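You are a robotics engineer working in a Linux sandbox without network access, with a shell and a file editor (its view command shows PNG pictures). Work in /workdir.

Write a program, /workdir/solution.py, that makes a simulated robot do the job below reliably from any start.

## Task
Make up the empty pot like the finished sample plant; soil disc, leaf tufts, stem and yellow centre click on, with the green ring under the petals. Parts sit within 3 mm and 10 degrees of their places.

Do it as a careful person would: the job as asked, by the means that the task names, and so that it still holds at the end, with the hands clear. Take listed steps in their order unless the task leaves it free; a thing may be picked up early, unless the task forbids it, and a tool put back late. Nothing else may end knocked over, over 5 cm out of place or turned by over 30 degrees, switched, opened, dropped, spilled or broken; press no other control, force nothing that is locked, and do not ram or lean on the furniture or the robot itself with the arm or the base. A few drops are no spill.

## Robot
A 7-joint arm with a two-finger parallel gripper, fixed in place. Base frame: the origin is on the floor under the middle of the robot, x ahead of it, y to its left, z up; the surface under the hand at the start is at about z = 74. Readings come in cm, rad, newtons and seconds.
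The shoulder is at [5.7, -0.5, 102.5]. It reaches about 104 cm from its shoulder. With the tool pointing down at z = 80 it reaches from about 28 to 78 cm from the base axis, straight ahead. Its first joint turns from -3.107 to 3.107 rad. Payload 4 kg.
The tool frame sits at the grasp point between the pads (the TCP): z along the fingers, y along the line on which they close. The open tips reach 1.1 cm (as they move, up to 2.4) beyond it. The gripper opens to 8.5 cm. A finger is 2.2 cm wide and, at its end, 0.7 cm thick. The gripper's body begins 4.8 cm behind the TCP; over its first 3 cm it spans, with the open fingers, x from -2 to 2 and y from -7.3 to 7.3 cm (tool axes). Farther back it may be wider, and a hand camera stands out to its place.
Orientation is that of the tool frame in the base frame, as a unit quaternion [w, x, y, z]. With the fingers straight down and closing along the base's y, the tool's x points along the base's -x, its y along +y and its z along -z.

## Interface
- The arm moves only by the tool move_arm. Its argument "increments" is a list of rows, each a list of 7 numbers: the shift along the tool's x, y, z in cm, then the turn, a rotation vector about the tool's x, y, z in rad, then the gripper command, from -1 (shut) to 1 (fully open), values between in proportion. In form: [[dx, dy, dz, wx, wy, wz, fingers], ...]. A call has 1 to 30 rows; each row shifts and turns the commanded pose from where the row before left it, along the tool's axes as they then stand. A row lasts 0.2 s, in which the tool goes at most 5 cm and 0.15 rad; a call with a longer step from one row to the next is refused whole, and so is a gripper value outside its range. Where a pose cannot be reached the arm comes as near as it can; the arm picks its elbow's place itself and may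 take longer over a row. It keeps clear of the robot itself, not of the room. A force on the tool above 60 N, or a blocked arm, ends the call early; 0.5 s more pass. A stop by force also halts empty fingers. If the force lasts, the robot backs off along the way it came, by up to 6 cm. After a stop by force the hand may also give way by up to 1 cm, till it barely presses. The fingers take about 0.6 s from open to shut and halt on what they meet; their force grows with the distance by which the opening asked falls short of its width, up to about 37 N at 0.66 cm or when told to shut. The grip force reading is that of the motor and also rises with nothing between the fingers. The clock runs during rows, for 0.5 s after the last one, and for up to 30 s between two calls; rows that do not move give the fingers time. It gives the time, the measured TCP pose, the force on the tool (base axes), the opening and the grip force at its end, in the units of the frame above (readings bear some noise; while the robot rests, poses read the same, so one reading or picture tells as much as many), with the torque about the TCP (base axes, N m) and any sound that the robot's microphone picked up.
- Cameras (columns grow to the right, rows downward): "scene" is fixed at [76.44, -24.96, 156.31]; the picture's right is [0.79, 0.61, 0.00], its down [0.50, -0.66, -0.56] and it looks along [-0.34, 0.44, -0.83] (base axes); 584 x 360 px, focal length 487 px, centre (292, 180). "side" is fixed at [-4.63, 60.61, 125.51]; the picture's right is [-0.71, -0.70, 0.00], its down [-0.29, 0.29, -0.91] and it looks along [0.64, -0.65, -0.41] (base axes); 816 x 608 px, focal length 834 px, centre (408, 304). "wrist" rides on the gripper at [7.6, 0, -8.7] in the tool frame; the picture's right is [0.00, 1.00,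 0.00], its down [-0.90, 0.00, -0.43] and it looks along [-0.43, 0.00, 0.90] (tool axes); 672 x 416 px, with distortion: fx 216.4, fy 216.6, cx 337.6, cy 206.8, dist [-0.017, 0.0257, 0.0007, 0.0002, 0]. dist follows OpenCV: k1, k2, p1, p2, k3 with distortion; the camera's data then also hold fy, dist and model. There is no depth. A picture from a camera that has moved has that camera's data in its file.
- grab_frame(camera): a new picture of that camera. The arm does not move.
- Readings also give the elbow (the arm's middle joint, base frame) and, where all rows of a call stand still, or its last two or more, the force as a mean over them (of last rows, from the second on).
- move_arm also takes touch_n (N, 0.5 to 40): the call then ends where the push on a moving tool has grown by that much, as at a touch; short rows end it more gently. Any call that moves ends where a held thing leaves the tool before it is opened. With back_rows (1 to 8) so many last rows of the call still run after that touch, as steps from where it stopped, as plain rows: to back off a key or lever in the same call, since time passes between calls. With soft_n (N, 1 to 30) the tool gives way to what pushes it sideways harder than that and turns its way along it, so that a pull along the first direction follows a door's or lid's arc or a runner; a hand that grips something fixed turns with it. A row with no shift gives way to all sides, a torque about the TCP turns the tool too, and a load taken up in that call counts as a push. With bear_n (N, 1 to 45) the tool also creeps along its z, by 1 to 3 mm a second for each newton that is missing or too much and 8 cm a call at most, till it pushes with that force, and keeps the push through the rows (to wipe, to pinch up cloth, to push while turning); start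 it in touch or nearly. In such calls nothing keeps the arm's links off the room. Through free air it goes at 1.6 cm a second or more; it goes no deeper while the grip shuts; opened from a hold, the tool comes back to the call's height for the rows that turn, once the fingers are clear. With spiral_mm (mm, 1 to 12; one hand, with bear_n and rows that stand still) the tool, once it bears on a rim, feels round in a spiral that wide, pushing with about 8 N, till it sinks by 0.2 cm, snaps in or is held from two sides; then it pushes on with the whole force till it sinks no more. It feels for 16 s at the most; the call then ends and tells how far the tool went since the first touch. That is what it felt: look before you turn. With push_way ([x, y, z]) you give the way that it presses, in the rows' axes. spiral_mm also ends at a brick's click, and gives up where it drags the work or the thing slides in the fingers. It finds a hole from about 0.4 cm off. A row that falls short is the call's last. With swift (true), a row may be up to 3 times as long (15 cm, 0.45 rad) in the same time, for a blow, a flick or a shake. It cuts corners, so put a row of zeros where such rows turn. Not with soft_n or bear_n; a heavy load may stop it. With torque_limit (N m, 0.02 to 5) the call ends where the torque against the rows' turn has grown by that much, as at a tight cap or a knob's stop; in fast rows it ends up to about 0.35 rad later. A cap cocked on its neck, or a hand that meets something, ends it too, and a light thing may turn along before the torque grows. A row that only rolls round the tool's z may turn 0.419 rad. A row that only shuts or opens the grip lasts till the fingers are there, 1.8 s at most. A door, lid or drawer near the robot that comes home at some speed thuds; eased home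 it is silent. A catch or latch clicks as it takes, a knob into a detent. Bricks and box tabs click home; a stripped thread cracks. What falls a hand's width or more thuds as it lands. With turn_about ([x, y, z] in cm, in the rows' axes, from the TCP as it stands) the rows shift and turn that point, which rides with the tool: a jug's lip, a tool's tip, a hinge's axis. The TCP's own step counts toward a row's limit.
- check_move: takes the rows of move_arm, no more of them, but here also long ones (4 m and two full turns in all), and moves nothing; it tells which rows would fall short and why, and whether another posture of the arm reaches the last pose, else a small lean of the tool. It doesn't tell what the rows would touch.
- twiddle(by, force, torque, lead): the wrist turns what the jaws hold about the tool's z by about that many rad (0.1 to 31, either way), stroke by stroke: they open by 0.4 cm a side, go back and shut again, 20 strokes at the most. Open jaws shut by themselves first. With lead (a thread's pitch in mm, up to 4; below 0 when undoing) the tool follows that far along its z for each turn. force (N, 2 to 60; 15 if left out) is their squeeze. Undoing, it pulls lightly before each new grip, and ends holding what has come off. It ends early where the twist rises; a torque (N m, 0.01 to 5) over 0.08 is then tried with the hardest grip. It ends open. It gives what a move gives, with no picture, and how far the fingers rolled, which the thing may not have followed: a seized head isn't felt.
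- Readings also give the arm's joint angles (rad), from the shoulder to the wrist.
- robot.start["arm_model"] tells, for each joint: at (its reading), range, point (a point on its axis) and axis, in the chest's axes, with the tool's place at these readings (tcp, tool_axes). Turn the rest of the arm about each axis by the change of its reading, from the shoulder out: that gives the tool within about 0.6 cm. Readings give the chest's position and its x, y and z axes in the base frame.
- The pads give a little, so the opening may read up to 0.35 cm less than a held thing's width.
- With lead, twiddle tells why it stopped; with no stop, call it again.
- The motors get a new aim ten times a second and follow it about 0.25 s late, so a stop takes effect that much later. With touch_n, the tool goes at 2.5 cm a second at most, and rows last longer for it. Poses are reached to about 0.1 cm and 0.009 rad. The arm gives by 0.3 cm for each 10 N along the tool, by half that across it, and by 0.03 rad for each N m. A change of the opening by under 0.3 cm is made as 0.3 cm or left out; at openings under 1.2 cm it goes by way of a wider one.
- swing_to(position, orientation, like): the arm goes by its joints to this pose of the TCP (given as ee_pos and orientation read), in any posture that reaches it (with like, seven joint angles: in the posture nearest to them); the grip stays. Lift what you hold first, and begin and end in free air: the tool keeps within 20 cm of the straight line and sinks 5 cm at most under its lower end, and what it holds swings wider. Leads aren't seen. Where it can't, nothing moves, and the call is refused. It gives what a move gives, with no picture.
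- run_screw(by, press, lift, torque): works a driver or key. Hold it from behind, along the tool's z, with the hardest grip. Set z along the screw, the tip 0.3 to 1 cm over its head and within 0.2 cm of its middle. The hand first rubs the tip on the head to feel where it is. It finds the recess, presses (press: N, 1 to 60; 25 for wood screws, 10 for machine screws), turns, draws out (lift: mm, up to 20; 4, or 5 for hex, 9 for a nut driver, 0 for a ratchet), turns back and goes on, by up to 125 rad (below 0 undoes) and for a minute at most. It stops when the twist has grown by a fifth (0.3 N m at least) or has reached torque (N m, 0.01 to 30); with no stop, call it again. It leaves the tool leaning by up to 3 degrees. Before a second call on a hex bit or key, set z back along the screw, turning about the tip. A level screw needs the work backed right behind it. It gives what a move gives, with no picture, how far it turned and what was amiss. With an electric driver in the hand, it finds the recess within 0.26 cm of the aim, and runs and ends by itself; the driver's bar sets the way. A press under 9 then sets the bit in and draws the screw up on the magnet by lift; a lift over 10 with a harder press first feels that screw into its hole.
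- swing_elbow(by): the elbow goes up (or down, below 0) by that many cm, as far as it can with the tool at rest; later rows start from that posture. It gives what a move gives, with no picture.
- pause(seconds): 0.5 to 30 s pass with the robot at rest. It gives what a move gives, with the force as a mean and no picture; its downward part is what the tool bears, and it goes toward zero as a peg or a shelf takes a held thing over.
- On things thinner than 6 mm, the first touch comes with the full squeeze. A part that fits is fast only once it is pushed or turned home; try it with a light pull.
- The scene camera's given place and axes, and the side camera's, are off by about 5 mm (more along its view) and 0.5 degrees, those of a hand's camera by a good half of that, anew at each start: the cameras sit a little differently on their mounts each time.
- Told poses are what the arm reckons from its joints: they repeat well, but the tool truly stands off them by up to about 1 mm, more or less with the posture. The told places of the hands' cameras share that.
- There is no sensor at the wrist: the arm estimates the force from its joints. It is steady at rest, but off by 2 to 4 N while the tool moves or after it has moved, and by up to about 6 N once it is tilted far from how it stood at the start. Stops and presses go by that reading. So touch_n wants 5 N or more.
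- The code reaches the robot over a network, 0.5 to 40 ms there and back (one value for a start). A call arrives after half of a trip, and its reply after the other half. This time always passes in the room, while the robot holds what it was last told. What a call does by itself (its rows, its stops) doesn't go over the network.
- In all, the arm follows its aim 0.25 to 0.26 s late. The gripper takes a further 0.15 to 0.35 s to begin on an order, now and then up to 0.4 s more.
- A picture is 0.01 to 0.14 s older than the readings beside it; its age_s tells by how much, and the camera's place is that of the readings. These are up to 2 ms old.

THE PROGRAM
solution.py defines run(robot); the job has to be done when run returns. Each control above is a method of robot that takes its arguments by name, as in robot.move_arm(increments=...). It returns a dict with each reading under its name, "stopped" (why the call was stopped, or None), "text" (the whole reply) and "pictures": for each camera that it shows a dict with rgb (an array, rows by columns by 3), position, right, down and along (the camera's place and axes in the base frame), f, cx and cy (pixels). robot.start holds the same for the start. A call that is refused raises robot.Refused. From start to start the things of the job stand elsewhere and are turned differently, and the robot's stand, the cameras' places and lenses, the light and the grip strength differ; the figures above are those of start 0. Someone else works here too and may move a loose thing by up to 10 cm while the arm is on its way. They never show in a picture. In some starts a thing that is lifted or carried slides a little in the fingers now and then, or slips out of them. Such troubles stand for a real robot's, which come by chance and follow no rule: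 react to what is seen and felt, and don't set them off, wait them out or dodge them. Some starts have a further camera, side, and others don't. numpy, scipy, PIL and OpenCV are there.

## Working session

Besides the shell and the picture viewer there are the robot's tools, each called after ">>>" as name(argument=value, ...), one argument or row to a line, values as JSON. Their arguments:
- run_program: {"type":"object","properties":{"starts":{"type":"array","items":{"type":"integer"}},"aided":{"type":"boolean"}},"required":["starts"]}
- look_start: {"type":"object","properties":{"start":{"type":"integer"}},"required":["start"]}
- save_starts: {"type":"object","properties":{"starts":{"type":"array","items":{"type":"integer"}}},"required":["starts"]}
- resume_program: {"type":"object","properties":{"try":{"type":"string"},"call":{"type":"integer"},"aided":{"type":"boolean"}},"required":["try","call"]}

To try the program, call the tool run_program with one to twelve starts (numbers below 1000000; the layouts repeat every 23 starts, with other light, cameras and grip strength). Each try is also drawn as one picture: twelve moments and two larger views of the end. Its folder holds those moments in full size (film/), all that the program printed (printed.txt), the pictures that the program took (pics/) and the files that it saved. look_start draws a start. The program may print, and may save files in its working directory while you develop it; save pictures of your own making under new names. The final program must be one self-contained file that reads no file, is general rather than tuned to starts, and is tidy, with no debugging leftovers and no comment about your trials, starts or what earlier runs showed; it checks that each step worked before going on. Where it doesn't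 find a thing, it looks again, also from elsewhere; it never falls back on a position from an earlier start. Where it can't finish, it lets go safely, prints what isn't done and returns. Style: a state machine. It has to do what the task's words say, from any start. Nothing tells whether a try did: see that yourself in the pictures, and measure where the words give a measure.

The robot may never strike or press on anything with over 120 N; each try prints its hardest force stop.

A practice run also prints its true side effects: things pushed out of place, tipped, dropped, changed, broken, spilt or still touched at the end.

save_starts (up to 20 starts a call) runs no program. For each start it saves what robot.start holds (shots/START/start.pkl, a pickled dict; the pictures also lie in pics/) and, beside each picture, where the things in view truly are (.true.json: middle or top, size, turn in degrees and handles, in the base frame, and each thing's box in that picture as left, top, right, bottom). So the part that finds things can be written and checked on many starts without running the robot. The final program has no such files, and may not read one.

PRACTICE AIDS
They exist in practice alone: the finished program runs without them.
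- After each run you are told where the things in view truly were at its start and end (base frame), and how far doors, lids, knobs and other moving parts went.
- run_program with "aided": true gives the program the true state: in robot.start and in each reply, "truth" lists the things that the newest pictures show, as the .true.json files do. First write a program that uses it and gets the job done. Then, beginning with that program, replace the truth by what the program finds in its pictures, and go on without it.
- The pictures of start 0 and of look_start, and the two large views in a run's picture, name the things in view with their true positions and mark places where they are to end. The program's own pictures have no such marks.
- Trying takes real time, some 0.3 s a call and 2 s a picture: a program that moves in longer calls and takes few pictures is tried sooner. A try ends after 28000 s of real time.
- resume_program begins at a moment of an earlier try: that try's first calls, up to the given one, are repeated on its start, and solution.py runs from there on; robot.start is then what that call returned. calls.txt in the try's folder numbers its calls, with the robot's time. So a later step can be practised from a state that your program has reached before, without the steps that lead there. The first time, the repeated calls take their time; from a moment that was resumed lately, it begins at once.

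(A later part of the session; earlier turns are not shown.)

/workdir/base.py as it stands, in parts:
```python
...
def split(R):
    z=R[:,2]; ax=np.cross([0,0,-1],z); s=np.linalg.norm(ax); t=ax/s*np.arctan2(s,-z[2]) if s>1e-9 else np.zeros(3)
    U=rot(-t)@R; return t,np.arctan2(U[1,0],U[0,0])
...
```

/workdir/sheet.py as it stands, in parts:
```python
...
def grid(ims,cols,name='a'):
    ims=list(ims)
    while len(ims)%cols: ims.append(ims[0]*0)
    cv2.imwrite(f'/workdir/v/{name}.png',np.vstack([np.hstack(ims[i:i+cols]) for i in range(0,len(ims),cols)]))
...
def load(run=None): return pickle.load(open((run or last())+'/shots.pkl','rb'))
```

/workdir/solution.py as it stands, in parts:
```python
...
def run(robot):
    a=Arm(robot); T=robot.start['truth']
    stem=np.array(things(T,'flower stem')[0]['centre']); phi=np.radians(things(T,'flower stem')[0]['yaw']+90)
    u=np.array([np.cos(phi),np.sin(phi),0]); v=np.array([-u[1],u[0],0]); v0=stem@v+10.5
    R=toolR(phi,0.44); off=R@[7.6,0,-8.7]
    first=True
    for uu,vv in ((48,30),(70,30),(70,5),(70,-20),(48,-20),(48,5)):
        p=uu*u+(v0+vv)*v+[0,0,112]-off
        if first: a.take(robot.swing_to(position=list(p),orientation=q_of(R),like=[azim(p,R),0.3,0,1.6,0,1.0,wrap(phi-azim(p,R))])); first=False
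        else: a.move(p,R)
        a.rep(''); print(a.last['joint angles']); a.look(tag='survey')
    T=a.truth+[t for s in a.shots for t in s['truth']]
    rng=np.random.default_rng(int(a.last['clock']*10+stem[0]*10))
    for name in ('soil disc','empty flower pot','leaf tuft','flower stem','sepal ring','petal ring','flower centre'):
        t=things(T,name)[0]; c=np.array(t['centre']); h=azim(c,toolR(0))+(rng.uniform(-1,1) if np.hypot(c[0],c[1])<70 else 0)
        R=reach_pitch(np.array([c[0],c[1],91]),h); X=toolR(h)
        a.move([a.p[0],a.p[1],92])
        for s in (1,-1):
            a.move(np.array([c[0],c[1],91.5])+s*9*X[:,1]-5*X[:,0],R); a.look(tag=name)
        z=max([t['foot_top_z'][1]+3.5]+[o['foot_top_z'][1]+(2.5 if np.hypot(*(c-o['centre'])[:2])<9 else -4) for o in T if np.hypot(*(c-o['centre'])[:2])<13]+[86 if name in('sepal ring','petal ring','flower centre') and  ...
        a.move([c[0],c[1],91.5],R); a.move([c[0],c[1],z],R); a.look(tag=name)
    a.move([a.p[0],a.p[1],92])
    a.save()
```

View /workdir/v/a.png

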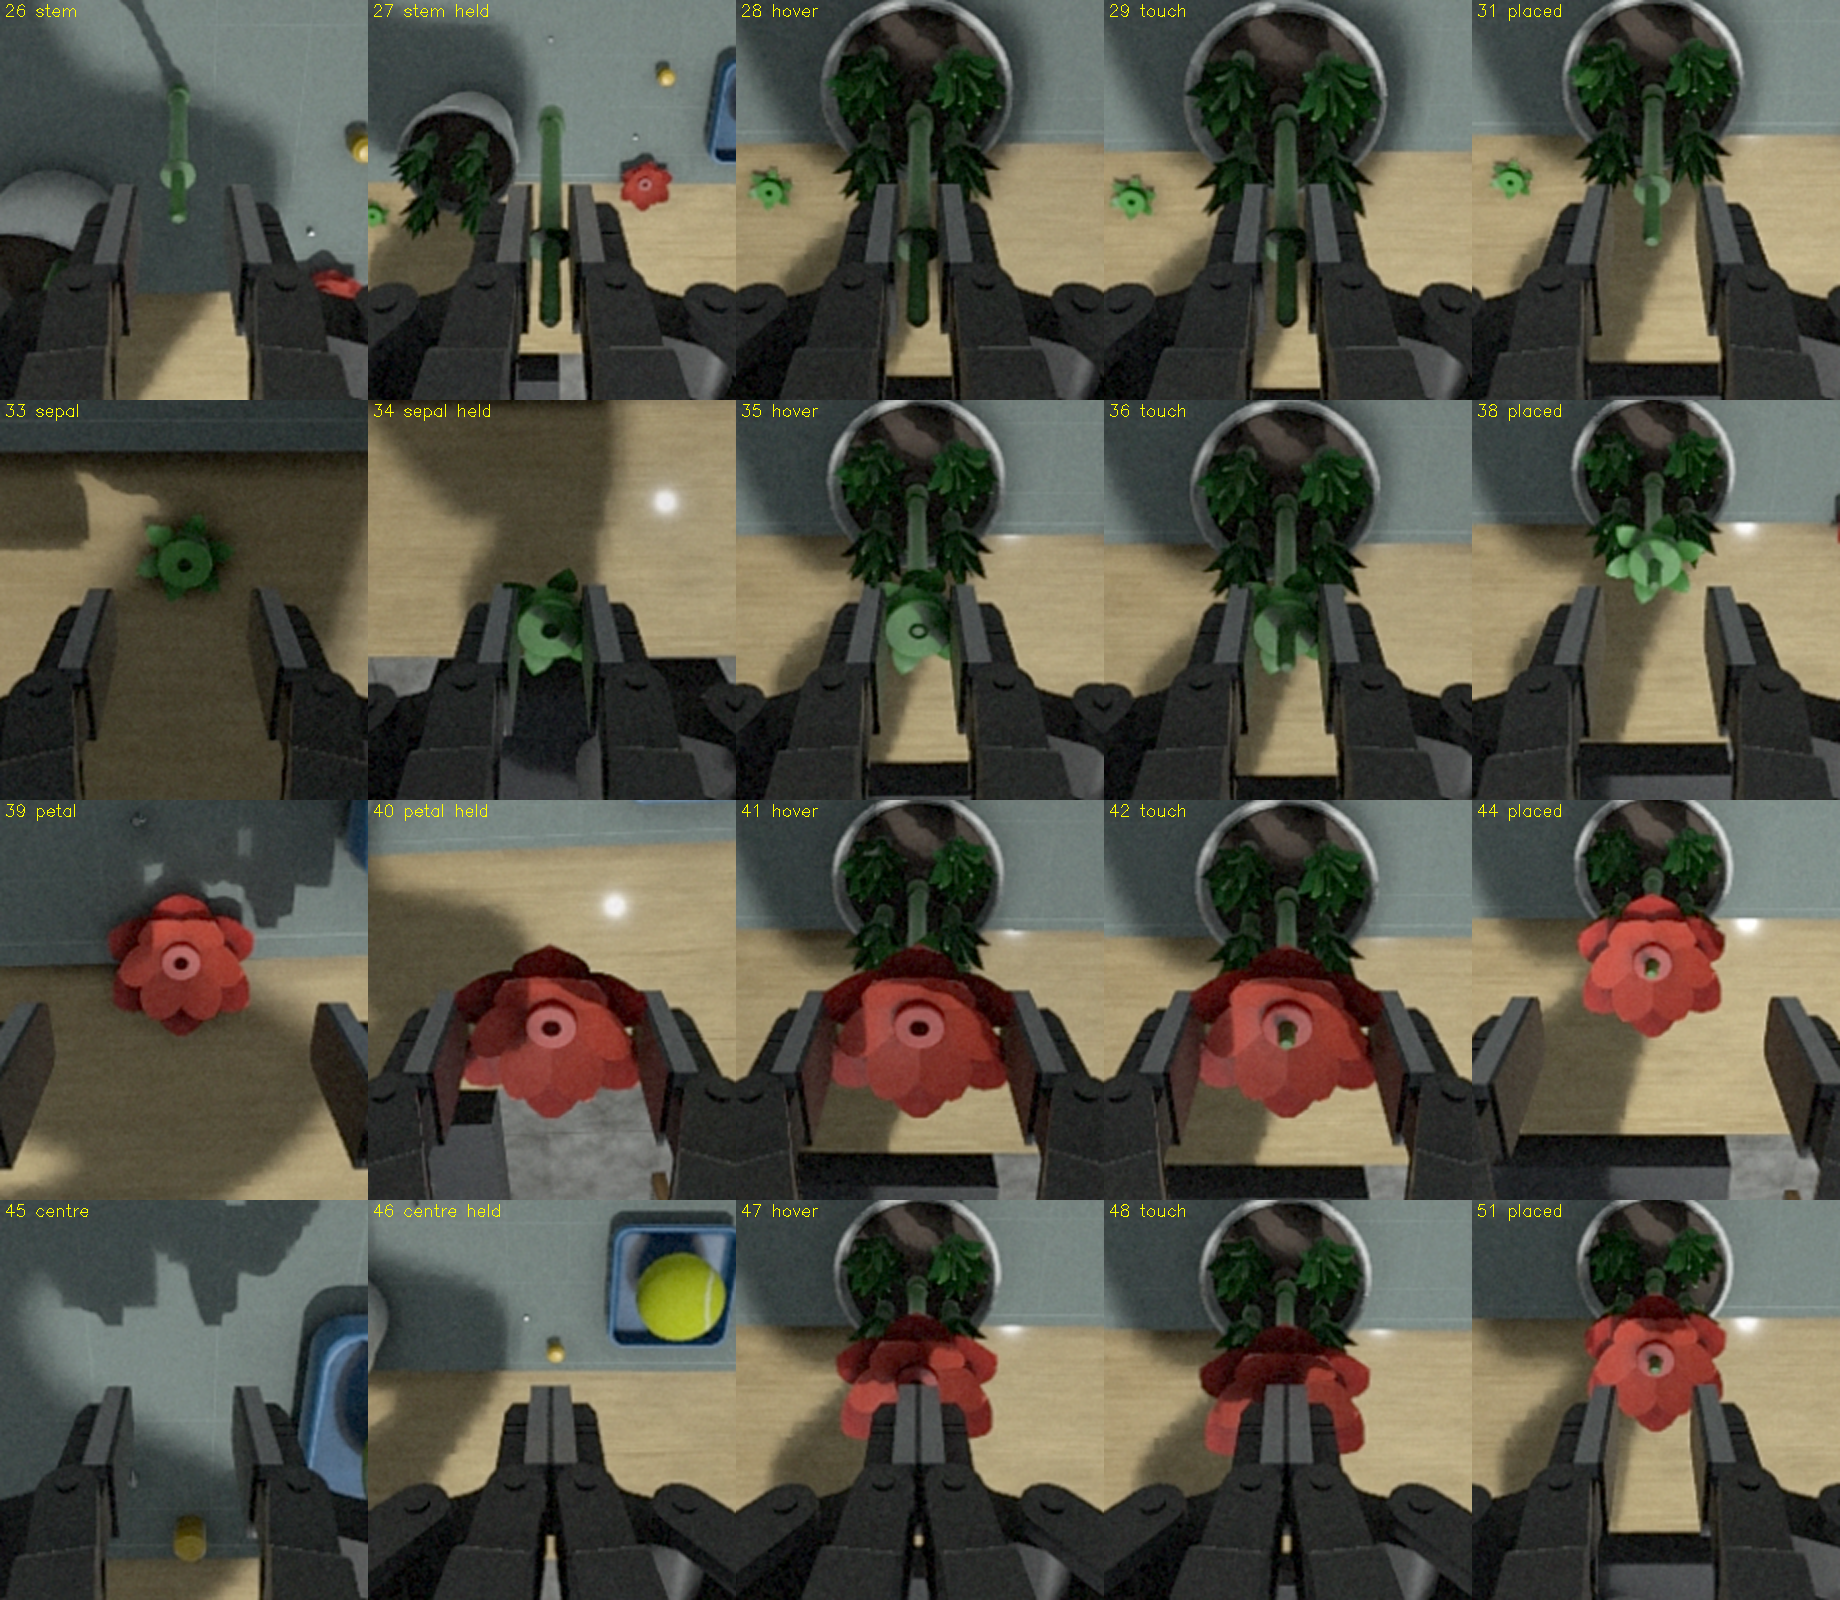

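```bash
mkdir -p /workdir/src && cd /workdir
cat > src/a_head.py <<'E'
"""Make up the empty pot like the sample plant.

Everything is measured with the wrist camera: it is calibrated on the finger pads, and
simple solid models of the parts are fitted to colour maps of its pictures.
Lengths are in cm, angles in rad, and poses are 4 x 4 matrices in the base frame.
A part's frame has its origin in the middle of its underside and z along its axis.
"""
from dataclasses import dataclass, field

import cv2
import numpy as np
from scipy.ndimage import map_coordinates, maximum_filter1d
from scipy.optimize import least_squares
from scipy.spatial.transform import Rotation

TABLE_Z = 74.0
BOARD_Z = 74.9
BOARD_SIZE = np.array([32.0, 84.0])
UP = np.array([0.0, 0.0, 1.0])


# ---------------------------------------------------------------- geometry

def turn(vector):
    return cv2.Rodrigues(np.asarray(vector, float))[0]


def turn_vector(matrix):
    return Rotation.from_matrix(matrix).as_rotvec()


def frame(position=(0, 0, 0), axes=np.eye(3)):
    pose = np.eye(4)
    pose[:3, :3], pose[:3, 3] = axes, position
    return pose


def place(pose, points):
    return np.asarray(points, float) @ pose[:3, :3].T + pose[:3, 3]


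def shifted(pose, shift):
    return frame(shift) @ pose


def seen_from(reference, pose):
    return np.linalg.inv(reference) @ pose


def unit(vector):
    return np.asarray(vector, float) / max(np.linalg.norm(vector), 1e-9)


def wrap(angle):
    return (angle + np.pi) % (2 * np.pi) - np.pi


def level(angle):
    """The horizontal unit vector with this heading."""
    return np.array([np.cos(angle), np.sin(angle), 0.0])


def bearing(vector):
    return np.arctan2(vector[1], vector[0])


def swing(start, end):
    """The shortest rotation vector that takes one direction to another."""
    normal = np.cross(start, end)
    return unit(normal) * np.arctan2(np.linalg.norm(normal), np.dot(start, end))


def lean(pose):
    """The angle between a part's axis and the vertical."""
    return np.arccos(np.clip(pose[2, 2], -1, 1))


def apart(first, second):
    """The horizontal distance between two points."""
    return np.hypot(first[0] - second[0], first[1] - second[1])


def lathe(*profile, at=(0, 0), sides=20):
    """Points of a convex solid of revolution, from (radius, height) pairs."""
    angles = np.arange(sides) * 2 * np.pi / sides
    return np.vstack([np.c_[at[0] + r * np.cos(angles), at[1] + r * np.sin(angles),
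                            np.full(sides, z)] for r, z in profile])


def whorl(first, *outline):
    """Six leaves round the axis; each is given by (radius, half width, height) triples."""
    leaf = np.array([(r, side * w, z) for r, w, z in outline for side in (1, -1)])
    return [leaf @ turn(UP * (first + k * np.pi / 3)).T for k in range(6)]


def box(xs, ys, zs):
    return np.array([(x, y, z) for x in xs for y in ys for z in zs], float)

E
cat > src/b_hand.py <<'E'

# ---------------------------------------------------------------- the hand's shape

FULL_GAP = 8.52


def finger_tip(gap):
    """How far the finger tips reach beyond the TCP at this opening."""
    return 2.4 - 1.3 * (max(gap, 0) / 8.5) ** 2.4


def hand_solids(gap):
    """Convex solids that enclose the fingers, their links and the palm (tool frame)."""
    inner, tip = gap / 2, finger_tip(gap)
    reach = 6.4 + gap / 8.5
    finger = [
        box((-1.1, 1.1), (inner, inner + 0.7), (tip, tip - 3.9)),
        np.vstack([box((-1.1, 1.1), (inner, inner + 0.8), (tip - 0.6,)),
                   box((-1.1, 1.1), (inner, inner + 1.4), (tip - 1.2, tip - 3.9))]),
        np.vstack([box((-1.5, 1.5), (inner, inner + 1.9), (tip - 3.3,)),
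                   box((-2.0, 2.0), (min(inner, 0.7), inner + 2.3), (-6.0,))]),
        np.vstack([box((-1.4, 1.4), (inner + 1, inner + 2.4), (tip - 3.7,)),
                   box((-1.4, 1.4), (inner + 1, reach), (tip - 5.6 - gap / 8.5, -7.8))]),
    ]
    palm = box((-2.0, 2.0), (-3.8, 3.8), (-4.8, -9.8))
    return finger + [solid * [1, -1, 1] for solid in finger] + [palm]

E
cat > src/c_vision.py <<'E'

# ---------------------------------------------------------------- pictures

WOOD_CHROMA = np.array([0.15, -0.50])

# Outlines in the plane (ln R/G, ln B/G) once the wood is balanced, and their edges' softness.
COLOURS = {
    'green': ([(0.0, -0.52), (-0.18, -0.28), (-1.5, -0.28), (-1.5, -2.4), (-0.9, -2.4), (-0.2, -0.95)], 0.05),
    'red': ([(0.48, 0.4), (2.4, 0.4), (2.4, -0.95), (0.8, -0.8), (0.48, -0.55)], 0.10),
    'yellow': ([(0.05, -0.70), (0.5, -0.70), (0.7, -1.2), (0.7, -2.4), (0.05, -2.4)], 0.05),
    'brown': ([(0.05, -0.10), (0.42, -0.10), (0.42, -0.42), (0.05, -0.38)], 0.025),
    'white': ([(-0.08, -0.03), (0.09, -0.03), (0.09, -0.32), (0.03, -0.30), (-0.08, -0.21)], 0.015),
    'blue': ([(-0.1, 0.06), (-0.1, 0.95), (-1.5, 0.95), (-1.5, 0.06)], 0.04),
    'board': ([(-0.075, -0.04), (-0.27, -0.04), (-0.27, -0.25), (-0.075, -0.27)], 0.015),
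    'wood': ([(0.05, -0.39), (0.28, -0.39), (0.28, -0.68), (0.05, -0.68)], 0.02),
}


def colour_table(outline, softness):
    table = np.zeros((400, 450), np.float32)
    cv2.fillPoly(table, [np.int32(np.round((np.array(outline) + [2, 3]) * 100))], 1)
    return cv2.GaussianBlur(table, (0, 0), softness * 100)


COLOUR_TABLES = {name: colour_table(*entry) for name, entry in COLOURS.items()}


def chroma(rgb):
    logs = np.log(cv2.GaussianBlur(rgb.astype(np.float32), (0, 0), 0.7) + 4)
    return logs[..., [0, 2]] - logs[..., [1]]


def white_balance(rgb):
    """The shift of chroma that gives the table's wood its usual colour."""
    pixels = chroma(rgb)[rgb[..., 1] > 40]
    wood = np.array([0.12, -0.40])
    for reach in (0.2, 0.12, 0.08, 0.08):
        near = pixels[np.all(np.abs(pixels - wood) < [0.7 * reach, reach], axis=1)]
        if len(near):
            wood = np.median(near, axis=0)
    return WOOD_CHROMA - wood


@dataclass
class Eye:
    """What has been learnt of the wrist camera: its true mounting and its colour cast."""
    mounting: np.ndarray = field(default_factory=lambda: np.eye(4))
    balance: np.ndarray = None


class View:
    """An undistorted wrist picture, with the pose and opening of the hand that took it."""

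    def __init__(self, picture, tool, gap, eye):
        self.tool, self.gap, self.eye = tool, gap, eye
        self.told = frame(picture['position'],
                          np.array([picture['right'], picture['down'], picture['along']]).T)
        self.lens = np.array([[picture['f'], 0, picture['cx']],
                              [0, picture.get('fy', picture['f']), picture['cy']], [0, 0, 1]])
        distortion = np.array(picture.get('dist', np.zeros(5)), float)
        raw = np.ascontiguousarray(picture['rgb'], np.uint8)
        self.rgb = cv2.undistort(raw, self.lens, distortion)
        self.size = np.array(raw.shape[1::-1])
        self.free = cv2.undistort(np.ones(raw.shape[:2], np.float32), self.lens, distortion)
        hand = self.outline([place(tool, solid) for solid in hand_solids(gap)], 1)
        self.free = np.uint8(self.free > 0.99) * (1 - hand)
        self.maps = {}

    @property
    def camera(self):
        return self.told @ self.eye.mounting

    def matrix(self, mounting=None):
        camera = self.camera if mounting is None else self.told @ mounting
        return self.lens @ np.linalg.inv(camera)[:3]

    def project(self, points, mounting=None):
        return project(self.matrix(mounting), points)

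    def ray(self, pixel):
        return unit(self.camera[:3, :3] @ np.linalg.solve(self.lens, [pixel[0], pixel[1], 1]))

    def colour(self, name):
        """How much each pixel looks like this colour, from 0 to 1."""
        if name not in self.maps:
            index = np.float32((chroma(self.rgb) + self.eye.balance + [2, 3]) * 100)
            self.maps[name] = cv2.remap(COLOUR_TABLES[name], index, None, cv2.INTER_LINEAR)
        return self.maps[name]

    def outline(self, solids, margin):
        """A mask of the pixels that these solids cover, widened by a margin in pixels."""
        mask = np.zeros(self.size[::-1], np.uint8)
        matrix = self.matrix()
        for solid in solids:
            if np.max(solid @ matrix[2, :3] + matrix[2, 3]) > 1:
                fill(mask, project(matrix, solid), 1)
        return cv2.dilate(mask, np.ones((2 * margin + 1, 2 * margin + 1), np.uint8))


def project(matrix, points):
    pixels = np.asarray(points, float) @ matrix[:, :3].T + matrix[:, 3]
    return pixels[..., :2] / np.maximum(pixels[..., 2:], 0.5)


def fill(canvas, pixels, value):
    corners = np.int32(np.round(np.clip(pixels, -20000, 20000) * 16))
    cv2.fillConvexPoly(canvas, cv2.convexHull(corners), value, shift=4)


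def sample(image, pixels):
    return map_coordinates(image, [pixels[..., 1], pixels[..., 0]], order=1, mode='nearest')


def mounting_of(vector):
    return frame(vector[:3], turn(vector[3:]))


# Edges of an open finger pad that stand out against the table: ends and number of samples.
PAD_EDGES = [((1.1, 4.4, 1.1), (1.1, 4.85, 1.1), 6),
             ((0.8, 4.265, 1.1), (-0.8, 4.265, 1.1), 12),
             ((-1.1, 4.265, 0.7), (-1.1, 4.265, -2.2), 20)]


def calibrate(views):
    """The camera's true mounting, from the open pads in views with different backgrounds."""
    view = views[0]
    grey = cv2.GaussianBlur(np.mean([v.rgb[..., 0] for v in views], axis=0), (0, 0), 0.7)
    points, normals = [], []
    for side in ([1, 1, 1], [1, -1, 1]):
        middle = view.project(place(view.tool, np.multiply([0, 4.5, -0.5], side)), np.eye(4))
        for start, end, count in PAD_EDGES:
            edge = place(view.tool, np.linspace(start, end, count) * side)
            pixels = view.project(edge, np.eye(4))
            normal = unit((pixels[-1] - pixels[0])[::-1] * [1, -1])
            points.append(edge)
            normals += [normal * np.sign(normal @ (pixels[0] - middle))] * count
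    points, normals = np.vstack(points), np.array(normals)

    def contrast(shift):
        pixels = view.project(points, frame(shift))
        outer, inner = sample(grey, pixels + normals), sample(grey, pixels - normals)
        return np.sum((outer - inner) / (outer + inner + 10))

    across = np.arange(-1, 1.01, 0.08)
    error = np.r_[max(box(across, across, np.arange(-0.9, 0.91, 0.3)), key=contrast), 0, 0, 0]
    offsets = np.arange(-3, 3.01, 0.1)
    for _ in range(3):
        pixels = view.project(points, mounting_of(error))
        steps = [sample(grey, pixels + normals * (t + 1)) - sample(grey, pixels + normals * (t - 1))
                 for t in offsets]
        found = pixels + normals * offsets[np.argmax(steps, axis=0), None]

        def misfit(x):
            off = np.sum((view.project(points, mounting_of(x)) - found) * normals, axis=1)
            return np.r_[off / 0.5, x[:3] / 0.3, x[3:] / 0.002]

        error = least_squares(misfit, error, loss='soft_l1').x
    return mounting_of(error)


# ---------------------------------------------------------------- fitting models to pictures

class Patch:
    """The piece of one view in which a model is compared with the colour maps.

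    A model is a list of (colour, strength, solid); later solids are painted over earlier ones.
    """

    def __init__(self, view, model, pose, hidden, margin):
        self.model, self.matrix = model, view.matrix()
        self.points = np.vstack([solid for _, _, solid in model])
        self.cuts = np.cumsum([len(solid) for _, _, solid in model])[:-1]
        self.colours = sorted({colour for colour, _, _ in model if colour})
        pixels = view.project(place(pose, self.points))
        self.low = np.clip(pixels.min(axis=0) - margin, 0, view.size).astype(int)
        high = np.clip(pixels.max(axis=0) + margin, 0, view.size).astype(int)
        self.size = high - self.low
        self.usable = self.size.min() > 8 and place(seen_from(view.camera, pose), [0, 0, 0])[2] > 3
        if self.usable:
            window = np.s_[self.low[1]:high[1], self.low[0]:high[0]]
            self.weight = np.float32(view.free * (1 - view.outline(hidden, 2)))[window]
            self.seen = [view.colour(colour)[window] for colour in self.colours]
            self.fine = 2 if self.size.prod() > 15000 else 4

    def draw(self, pose):
        pixels = (project(self.matrix @ pose, self.points) - self.low + 0.5) * self.fine - 0.5
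        pieces = np.split(pixels, self.cuts)
        drawings = []
        for colour in self.colours:
            canvas = np.zeros(self.size[::-1] * self.fine, np.uint8)
            for (own, strength, _), piece in zip(self.model, pieces):
                fill(canvas, piece, int(250 * strength) if own == colour else 0)
            drawings.append(cv2.resize(canvas, tuple(self.size), interpolation=cv2.INTER_AREA) / np.float32(250))
        return drawings

    def misfit(self, pose, blur):
        step = max(1, int(blur))
        layers = [cv2.GaussianBlur(self.weight * (drawn - seen), (0, 0), blur)[::step, ::step]
                  for drawn, seen in zip(self.draw(pose), self.seen)]
        return np.ravel(layers) * step * np.sqrt(2.8 * blur)

    def overlap(self, pose):
        """Pixel counts of what model and picture share, of the model, and of both together."""
        counts = np.zeros(3)
        for drawn, seen in zip(self.draw(pose), self.seen):
            near = cv2.dilate(np.uint8(drawn > 0), np.ones((9, 9), np.uint8)) * self.weight
            counts += [np.sum(near * layer) for layer in (np.minimum(drawn, seen), drawn, np.maximum(drawn, seen))]
        return counts


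def patches_of(model, pose, views, hidden=(), margin=12):
    return [p for p in (Patch(view, model, pose, hidden, margin) for view in views) if p.usable]


def agreement(patches, pose):
    """How well a model at this pose matches the pictures, from 0 to 1."""
    shared, _, both = sum((patch.overlap(pose) for patch in patches), np.zeros(3))
    return shared / (both + 10)


def fit(model, pose, views, spread, hidden=(), pivot=None, axes=np.eye(3), blurs=(4, 2, 1)):
    """Refine a pose so that the model matches the views; gives the pose and the agreement.

    spread: how far the pose may be off, as three shifts along the given axes, two leans and
    the turn about the part's own axis; a zero keeps that one fixed. hidden: solids to ignore.
    """
    spread = np.asarray(spread, float)
    free = np.flatnonzero(spread)
    extent = np.vstack([solid for _, _, solid in model])
    pivot = extent.mean(axis=0) * UP if pivot is None else np.asarray(pivot, float)
    size = np.linalg.norm(extent - pivot, axis=1).max()
    nudge = np.r_[[0.06] * 3, [0.08 / size] * 2, 0.08 / np.hypot(*extent[:, :2].T).max()]

    def moved(x):
        turned = frame(pivot) @ frame(axes=turn([x[3], x[4], 0]) @ turn(UP * x[5])) @ frame(-pivot)
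        return shifted(pose @ turned, axes @ x[:3])

    x, patches = np.zeros(6), []
    for blur in blurs:
        patches = patches_of(model, moved(x), views, hidden, 6 + 3 * blur)
        if not patches:
            return pose, 0.0

        def misfit(y):
            return np.concatenate([p.misfit(moved(y), blur) for p in patches] + [y[free] / spread[free]])

        now = misfit(x)
        for _ in range(5):
            probes = np.diag(nudge * max(1, blur / 2))[free]
            slopes = np.array([(misfit(x + d) - misfit(x - d)) / 2 for d in probes])
            step = -np.linalg.solve(slopes @ slopes.T, slopes @ now) @ probes
            trials = [(x + gain * step, misfit(x + gain * step)) for gain in (0.5, 1, 2)]
            best, then = min(trials, key=lambda trial: trial[1] @ trial[1])
            if then @ then >= now @ now:
                break
            x, now = best, then
            if np.max(np.abs(step) / nudge) < 0.15 * blur:
                break
    return moved(x), agreement(patches, moved(x))

E
cat > build.py <<'E'
import sys,glob
src=''.join(open(f).read() for f in sorted(glob.glob('/workdir/src/[a-z]_*.py'))).rstrip()+'\n'
open('/workdir/lib.py','w').write(src)
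if len(sys.argv)>1:
    if sys.argv[1]!='final': src+='\n\n'+open(f'/workdir/src/{sys.argv[1]}_tail.py').read()
    open('/workdir/solution.py','w').write(src)
E
cat > ds.py <<'E'
from lib import *
import pickle, sheet
np.set_printoptions(precision=3,suppress=True,linewidth=170)
STARTS=(0,2,5,6,7,8,17,19,20,21)
def mk(p,eye):
    v=View(p,frame(p['p'],p['R']),p['gap'],eye); v.tag=p['tag']; v.truth=p['truth']; return v
def views(s,cal=True):
    S=sheet.load(f'/workdir/runs/009_start{s}'); eye=Eye(); eye.balance=white_balance(S[0]['rgb'])
    if cal: eye.mounting=calibrate([mk(p,eye) for p in S[:6]])
    return [mk(p,eye) for p in S]
PAL=dict(green=(0,255,0),red=(0,0,255),yellow=(0,255,255),brown=(255,0,255),white=(255,255,255),blue=(255,0,0),board=(90,70,0),wood=(0,60,90))
def paint(v):
    im=sum(v.colour(c)[...,None]*np.array(k) for c,k in PAL.items()); im=np.clip(im,0,255).astype(np.uint8); im[v.free==0]//=3; return im
def pic(v): return sheet.bgr({'rgb':v.rgb})
E
python3 build.py && python3 - <<'E'
import sys; sys.path.insert(0,'/workdir')
from ds import *
ims=[]
for s,i in ((0,11),(2,5),(5,3),(6,8),(7,26),(8,14),(17,20),(19,7),(20,23)):
    V=views(s); print(s,V[0].eye.balance); ims.append(paint(V[i]))
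sheet.grid(ims,3,'a')
E
```

```text
0 [ 0.058 -0.17 ]
2 [ 0.066 -0.181]
5 [ 0.103 -0.175]
6 [ 0.083 -0.204]
7 [ 0.036 -0.149]
8 [ 0.059 -0.175]
17 [ 0.067 -0.143]
19 [ 0.083 -0.164]
20 [ 0.02  -0.109]
```

View /workdir/v/a.png

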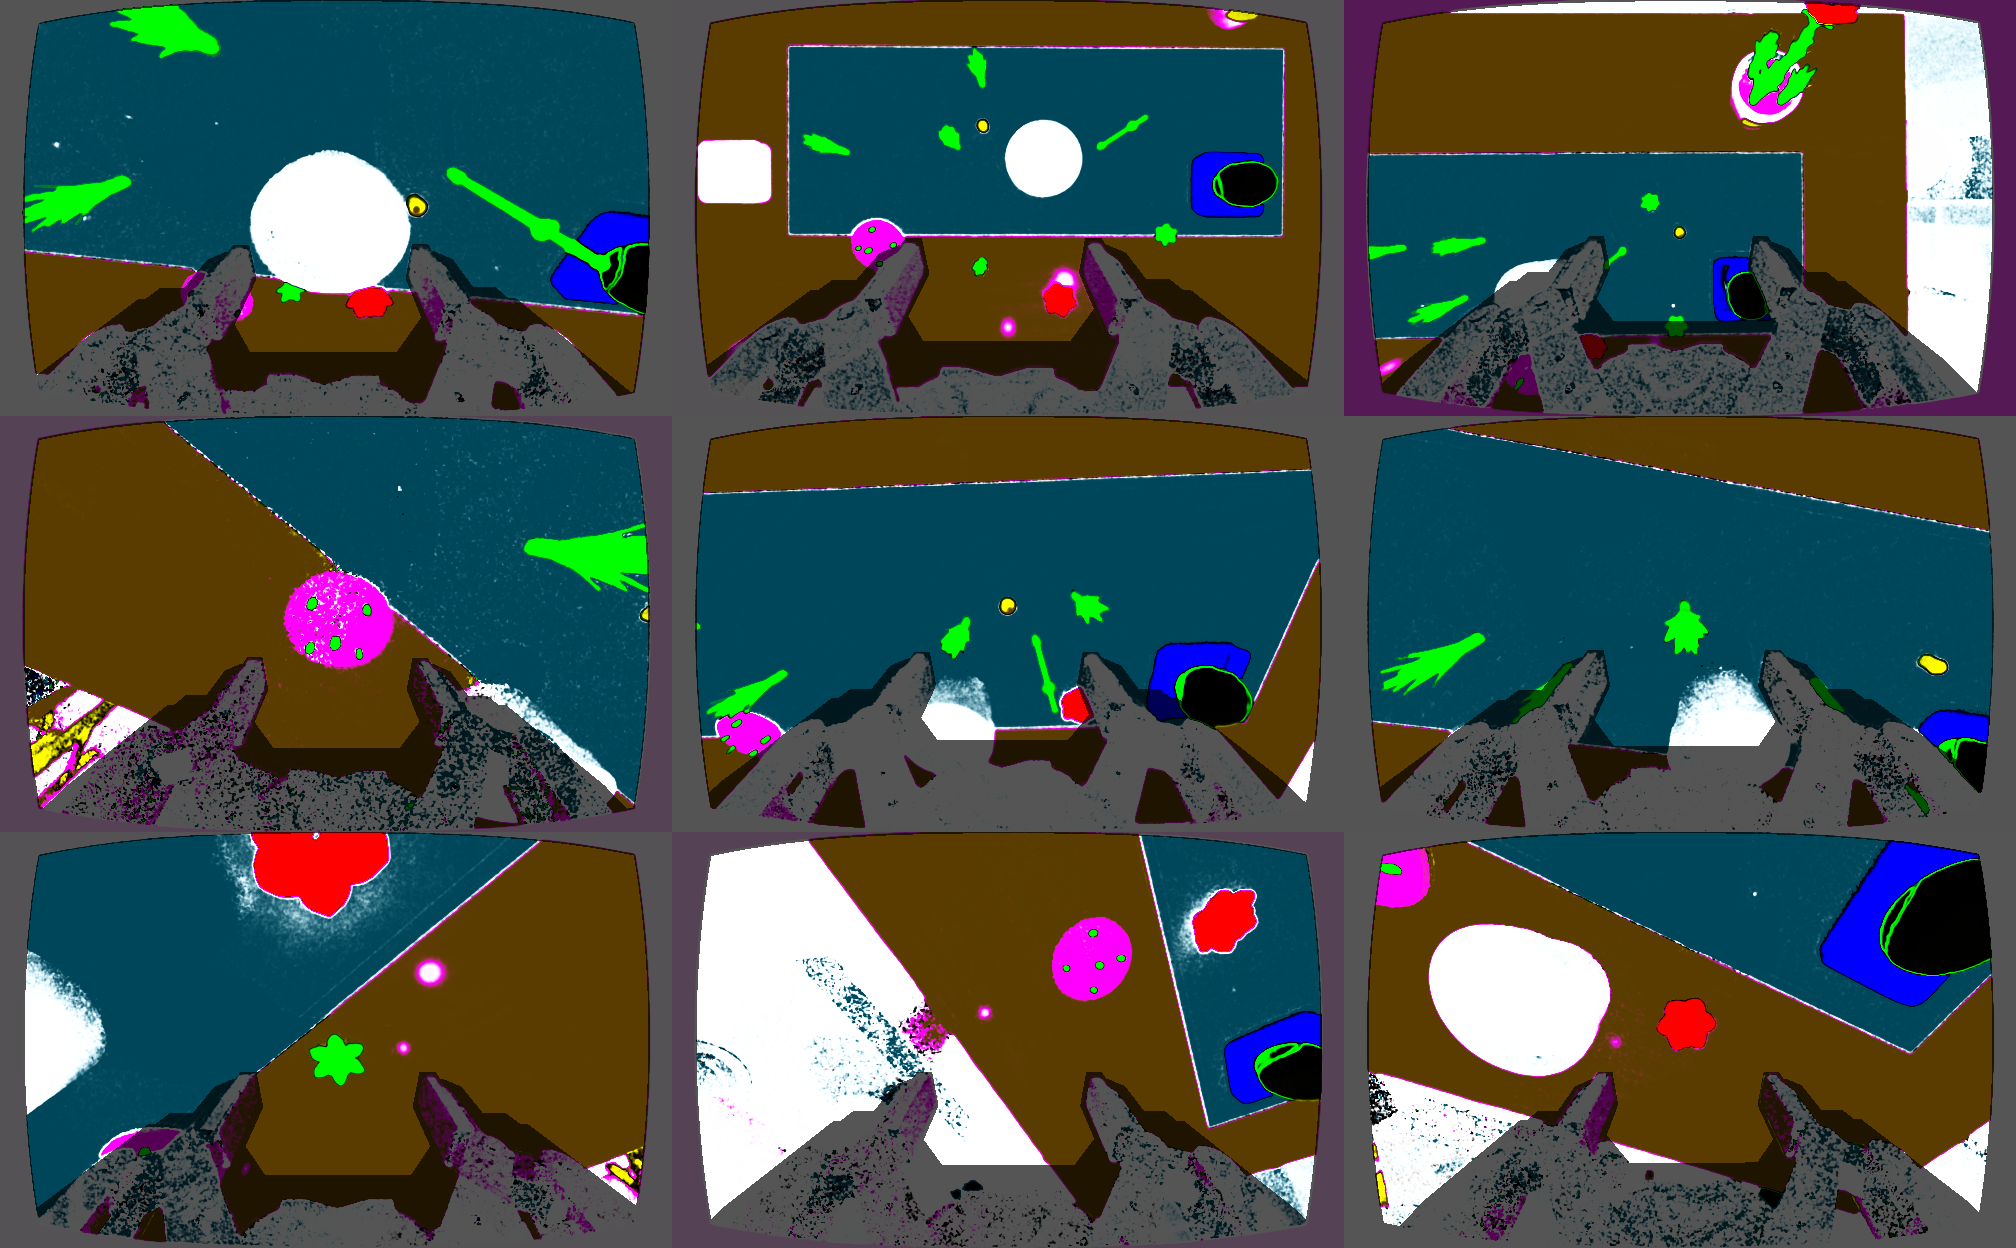

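```bash
cd /workdir && python3 - <<'E'
import re
s=open('src/c_vision.py').read()
s=s.replace("""    A model is a list of (colour, strength, solid); later solids are painted over earlier ones.
""","""    A model is a list of (colour, strength, solid); later solids are painted over earlier ones.
    Where a solid of no fixed colour (None) shows, the picture is left out of the comparison.
""")
s=s.replace("""            self.fine = 2 if self.size.prod() > 15000 else 4

    def draw(self, pose):
        pixels = (project(self.matrix @ pose, self.points) - self.low + 0.5) * self.fine - 0.5
        pieces = np.split(pixels, self.cuts)
        drawings = []
        for colour in self.colours:
""","""            self.fine = 2 if self.size.prod() > 15000 else 4
            self.weight *= 1 - cv2.dilate(np.uint8(self.draw(pose, [None])[0] > 0.5), np.ones((5, 5), np.uint8))

    def draw(self, pose, colours=None):
        pixels = (project(self.matrix @ pose, self.points) - self.low + 0.5) * self.fine - 0.5
        pieces = np.split(pixels, self.cuts)
        drawings = []
        for colour in colours or self.colours:
""")
open('src/c_vision.py','w').write(s)
E
cat > shp.py <<'E'
from ds import *
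def pegs(): return [2.9*level(np.pi/4+k*np.pi/2)[:2] for k in range(4)]
SH={
'soil disc':(np.array([4.45,.25,.25,2.9,1.7,3.5]),lambda q:[('brown',1,lathe((q[0],0),(q[0],.8),sides=40))]+[('green',1,lathe((q[1],.8),(q[1],q[4]),at=q[3]/2.9*p,sides=10)) for p in pegs()]+[('brown',1,lathe((.8,.8),(.8,2.6))),('green',1,lathe((q[2],2.6),(q[2],q[5]),sides=10))]),
'empty flower pot':(np.array([5.05,4.95]),lambda q:[(None,1,lathe((4.4,0),(4.8,5.5),sides=40)),('white',1,lathe((q[1],6),(q[0],7.5),sides=40))]),
'leaf tuft':(np.array([.57,1.95,1.05,4.3,1.1,5.8,.4,7.2,1.6,5.9,.9,7.4]),lambda q:[('green',.45,lathe((q[2],q[3]),(q[8],q[9]),(q[10],q[11]))),('green',1,lathe((q[0],0),(q[0],q[1]))),('green',1,lathe((q[0],q[1]),(q[2],q[3]),(q[4],q[5]),(q[6],q[7])))]),
'flower stem':(np.array([.6,1.7,.35,.6,9.8,10.05,.24,12.65]),lambda q:[('green',1,lathe((q[0],0),(q[0],q[1]))),('green',1,lathe((q[2],1),(q[2],9.9))),('green',1,lathe((q[3],q[4]),(q[3],q[5]))),('green',1,lathe((q[6],9.9),(q[6],q[7])))]),
'sepal ring':(np.array([1.,1.,.42,.2,1.4,.38,.4,1.85,.6]),lambda q:[('green',1,l) for l in whorl(0,(.9,q[2],q[3]),(q[4],q[5],q[6]),(q[7],.05,q[8]))]+[('green',1,lathe((q[0],0),(q[0],q[1])))]),
'petal ring':(np.array([1.5,.95,.5,2.3,.85,.95,2.9,1.3,1.6,.9,1.1,2.2,1.5]),lambda q:[('red',1,l) for l in whorl(0,(.5,.4,0),(q[0],q[1],q[2]),(q[3],q[4],q[5]),(q[6],.08,q[7]))+whorl(np.pi/6,(.4,.3,.3),(q[8],q[9],q[10]),(q[11],.08,q[12]))]+[('red',1,lathe((.65,0),(.65,.8)))]),
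'flower centre':(np.array([.75,1.45,.5,1.75]),lambda q:[('yellow',1,lathe((q[0],0),(q[0],q[1]),(q[2],q[3])))]),
}
def true_pose(t):
    return frame([t['centre'][0],t['centre'][1],74.9 if t['foot_top_z'][0]>74.5 else 74.0],turn(UP*np.radians(t['yaw'])))
def cases(V):
    "(name, views, truth) of close-ups"
    T0=[t for v in V[:6] for t in v.truth]; out=[]
    for i in range(6,len(V),3):
        name=V[i].tag; t0=[t for t in T0 if t['name']==name][0]; vs=[];t1=None
        for v in V[i:i+3]:
            c=[t for t in v.truth if t['name']==name and apart(t['centre'],t0['centre'])<0.25]
            if c: vs.append(v); t1=c[0]
        if len(vs)>=2: out.append((name,vs,t1))
    return out
def others(v,t):
    o=[]
    for u in v.truth:
        if u['name'] in ('plant kit board',) or apart(u['centre'],t['centre'])<.3: continue
        if u['name'] in ('leaf tuft','flower stem','tennis ball','empty flower pot','sepal ring') and not (u['name']=='empty flower pot' and t['name']=='soil disc' and 0):
            r=max(u['size'][:2])/2+.2; o.append(lathe((r,u['foot_top_z'][0]),(r,u['foot_top_z'][1]),at=u['centre'][:2]))
    return o
def overlay(v,model,pose,half=45,s=4):
    c=v.project(place(pose,np.vstack([m[2] for m in model]))); r=max(half*0,np.ptp(c,axis=0).max()/2+8); c=(c.min(0)+c.max(0))/2; s=140/r
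    M=np.array([[s,0,140-s*c[0]],[0,s,140-s*c[1]]]); im=cv2.warpAffine(pic(v),M,(280,280),flags=cv2.INTER_CUBIC)
    for col,_,so in model:
        u=v.project(place(pose,so))*s+M[:,2]; cv2.polylines(im,[cv2.convexHull(np.int32(u*16))],True,(255,0,255) if col else (255,255,0),1,cv2.LINE_AA,4)
    return im
if __name__=='__main__':
    import time
    ims=[]; E={}
    for s in STARTS:
        V=views(s)
        for name,vs,t in cases(V):
            if t['tilt']: continue
            q,f=SH[name]; m=f(q); P=true_pose(t); t0=time.time()
            yaw=.3 if name in('soil disc','sepal ring','petal ring') else 0
            tl=0 if name in('flower centre','sepal ring') else .2
            Q,a=fit(m,P,vs,[1,1,1,tl,tl,yaw],hidden=others(vs[0],t))
            X=vs[0].tool[:3,:3]; h=bearing(X[:,0]); d=turn(-UP*h)@(Q[:3,3]-P[:3,3]); tv=turn(-UP*h)@Q[:3,2]
            E.setdefault(name,[]).append([s,*d,*np.degrees(tv[:2]),np.degrees(wrap(bearing(Q[:,0])-bearing(P[:,0]))),a,time.time()-t0])
            if s in (2,8,17): ims+= [overlay(vs[0],m,Q),overlay(vs[-1],m,Q)]
    for n,e in E.items(): e=np.array(e); print(n,len(e),'mean',e[:,1:].mean(0),'\n      sd',e[:,1:].std(0))
    sheet.grid(ims,7,'a')
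E
python3 build.py && time python3 shp.py
```

```text
soil disc 5 mean [ 0.09   0.014 -0.205 -1.144 -0.09  -0.088  0.917  0.208] 
      sd [0.061 0.074 0.071 0.283 0.534 0.338 0.006 0.039]
empty flower pot 7 mean [ 0.095  0.01  -0.127  0.237  0.277  0.001  0.98   0.09 ] 
      sd [0.067 0.142 0.055 0.22  0.762 0.002 0.008 0.018]
leaf tuft 10 mean [ 0.147 -0.01  -0.115  0.267  0.316 -0.001  0.762  0.073] 
      sd [0.087 0.092 0.113 0.416 0.406 0.002 0.01  0.013]
flower stem 10 mean [ 0.143 -0.004 -0.113 -0.322 -0.082  0.     0.873  0.075] 
      sd [0.051 0.09  0.027 0.134 0.183 0.001 0.017 0.017]
flower centre 10 mean [ 0.146  0.008 -0.066  0.     0.     0.     0.72   0.047] 
      sd [0.086 0.086 0.065 0.    0.    0.    0.022 0.007]
sepal ring 8 mean [ 0.27  -0.012  0.221  0.     0.    -0.152  0.767  0.07 ] 
      sd [0.055 0.086 0.091 0.    0.    0.373 0.038 0.017]
petal ring 8 mean [ 0.185 -0.016  0.168  2.955  0.256 -0.09   0.929  0.109] 
      sd [0.068 0.116 0.1   1.44  1.411 0.415 0.008 0.027]
real	0m10.274s
user	0m14.733s
sys	0m1.286s
```

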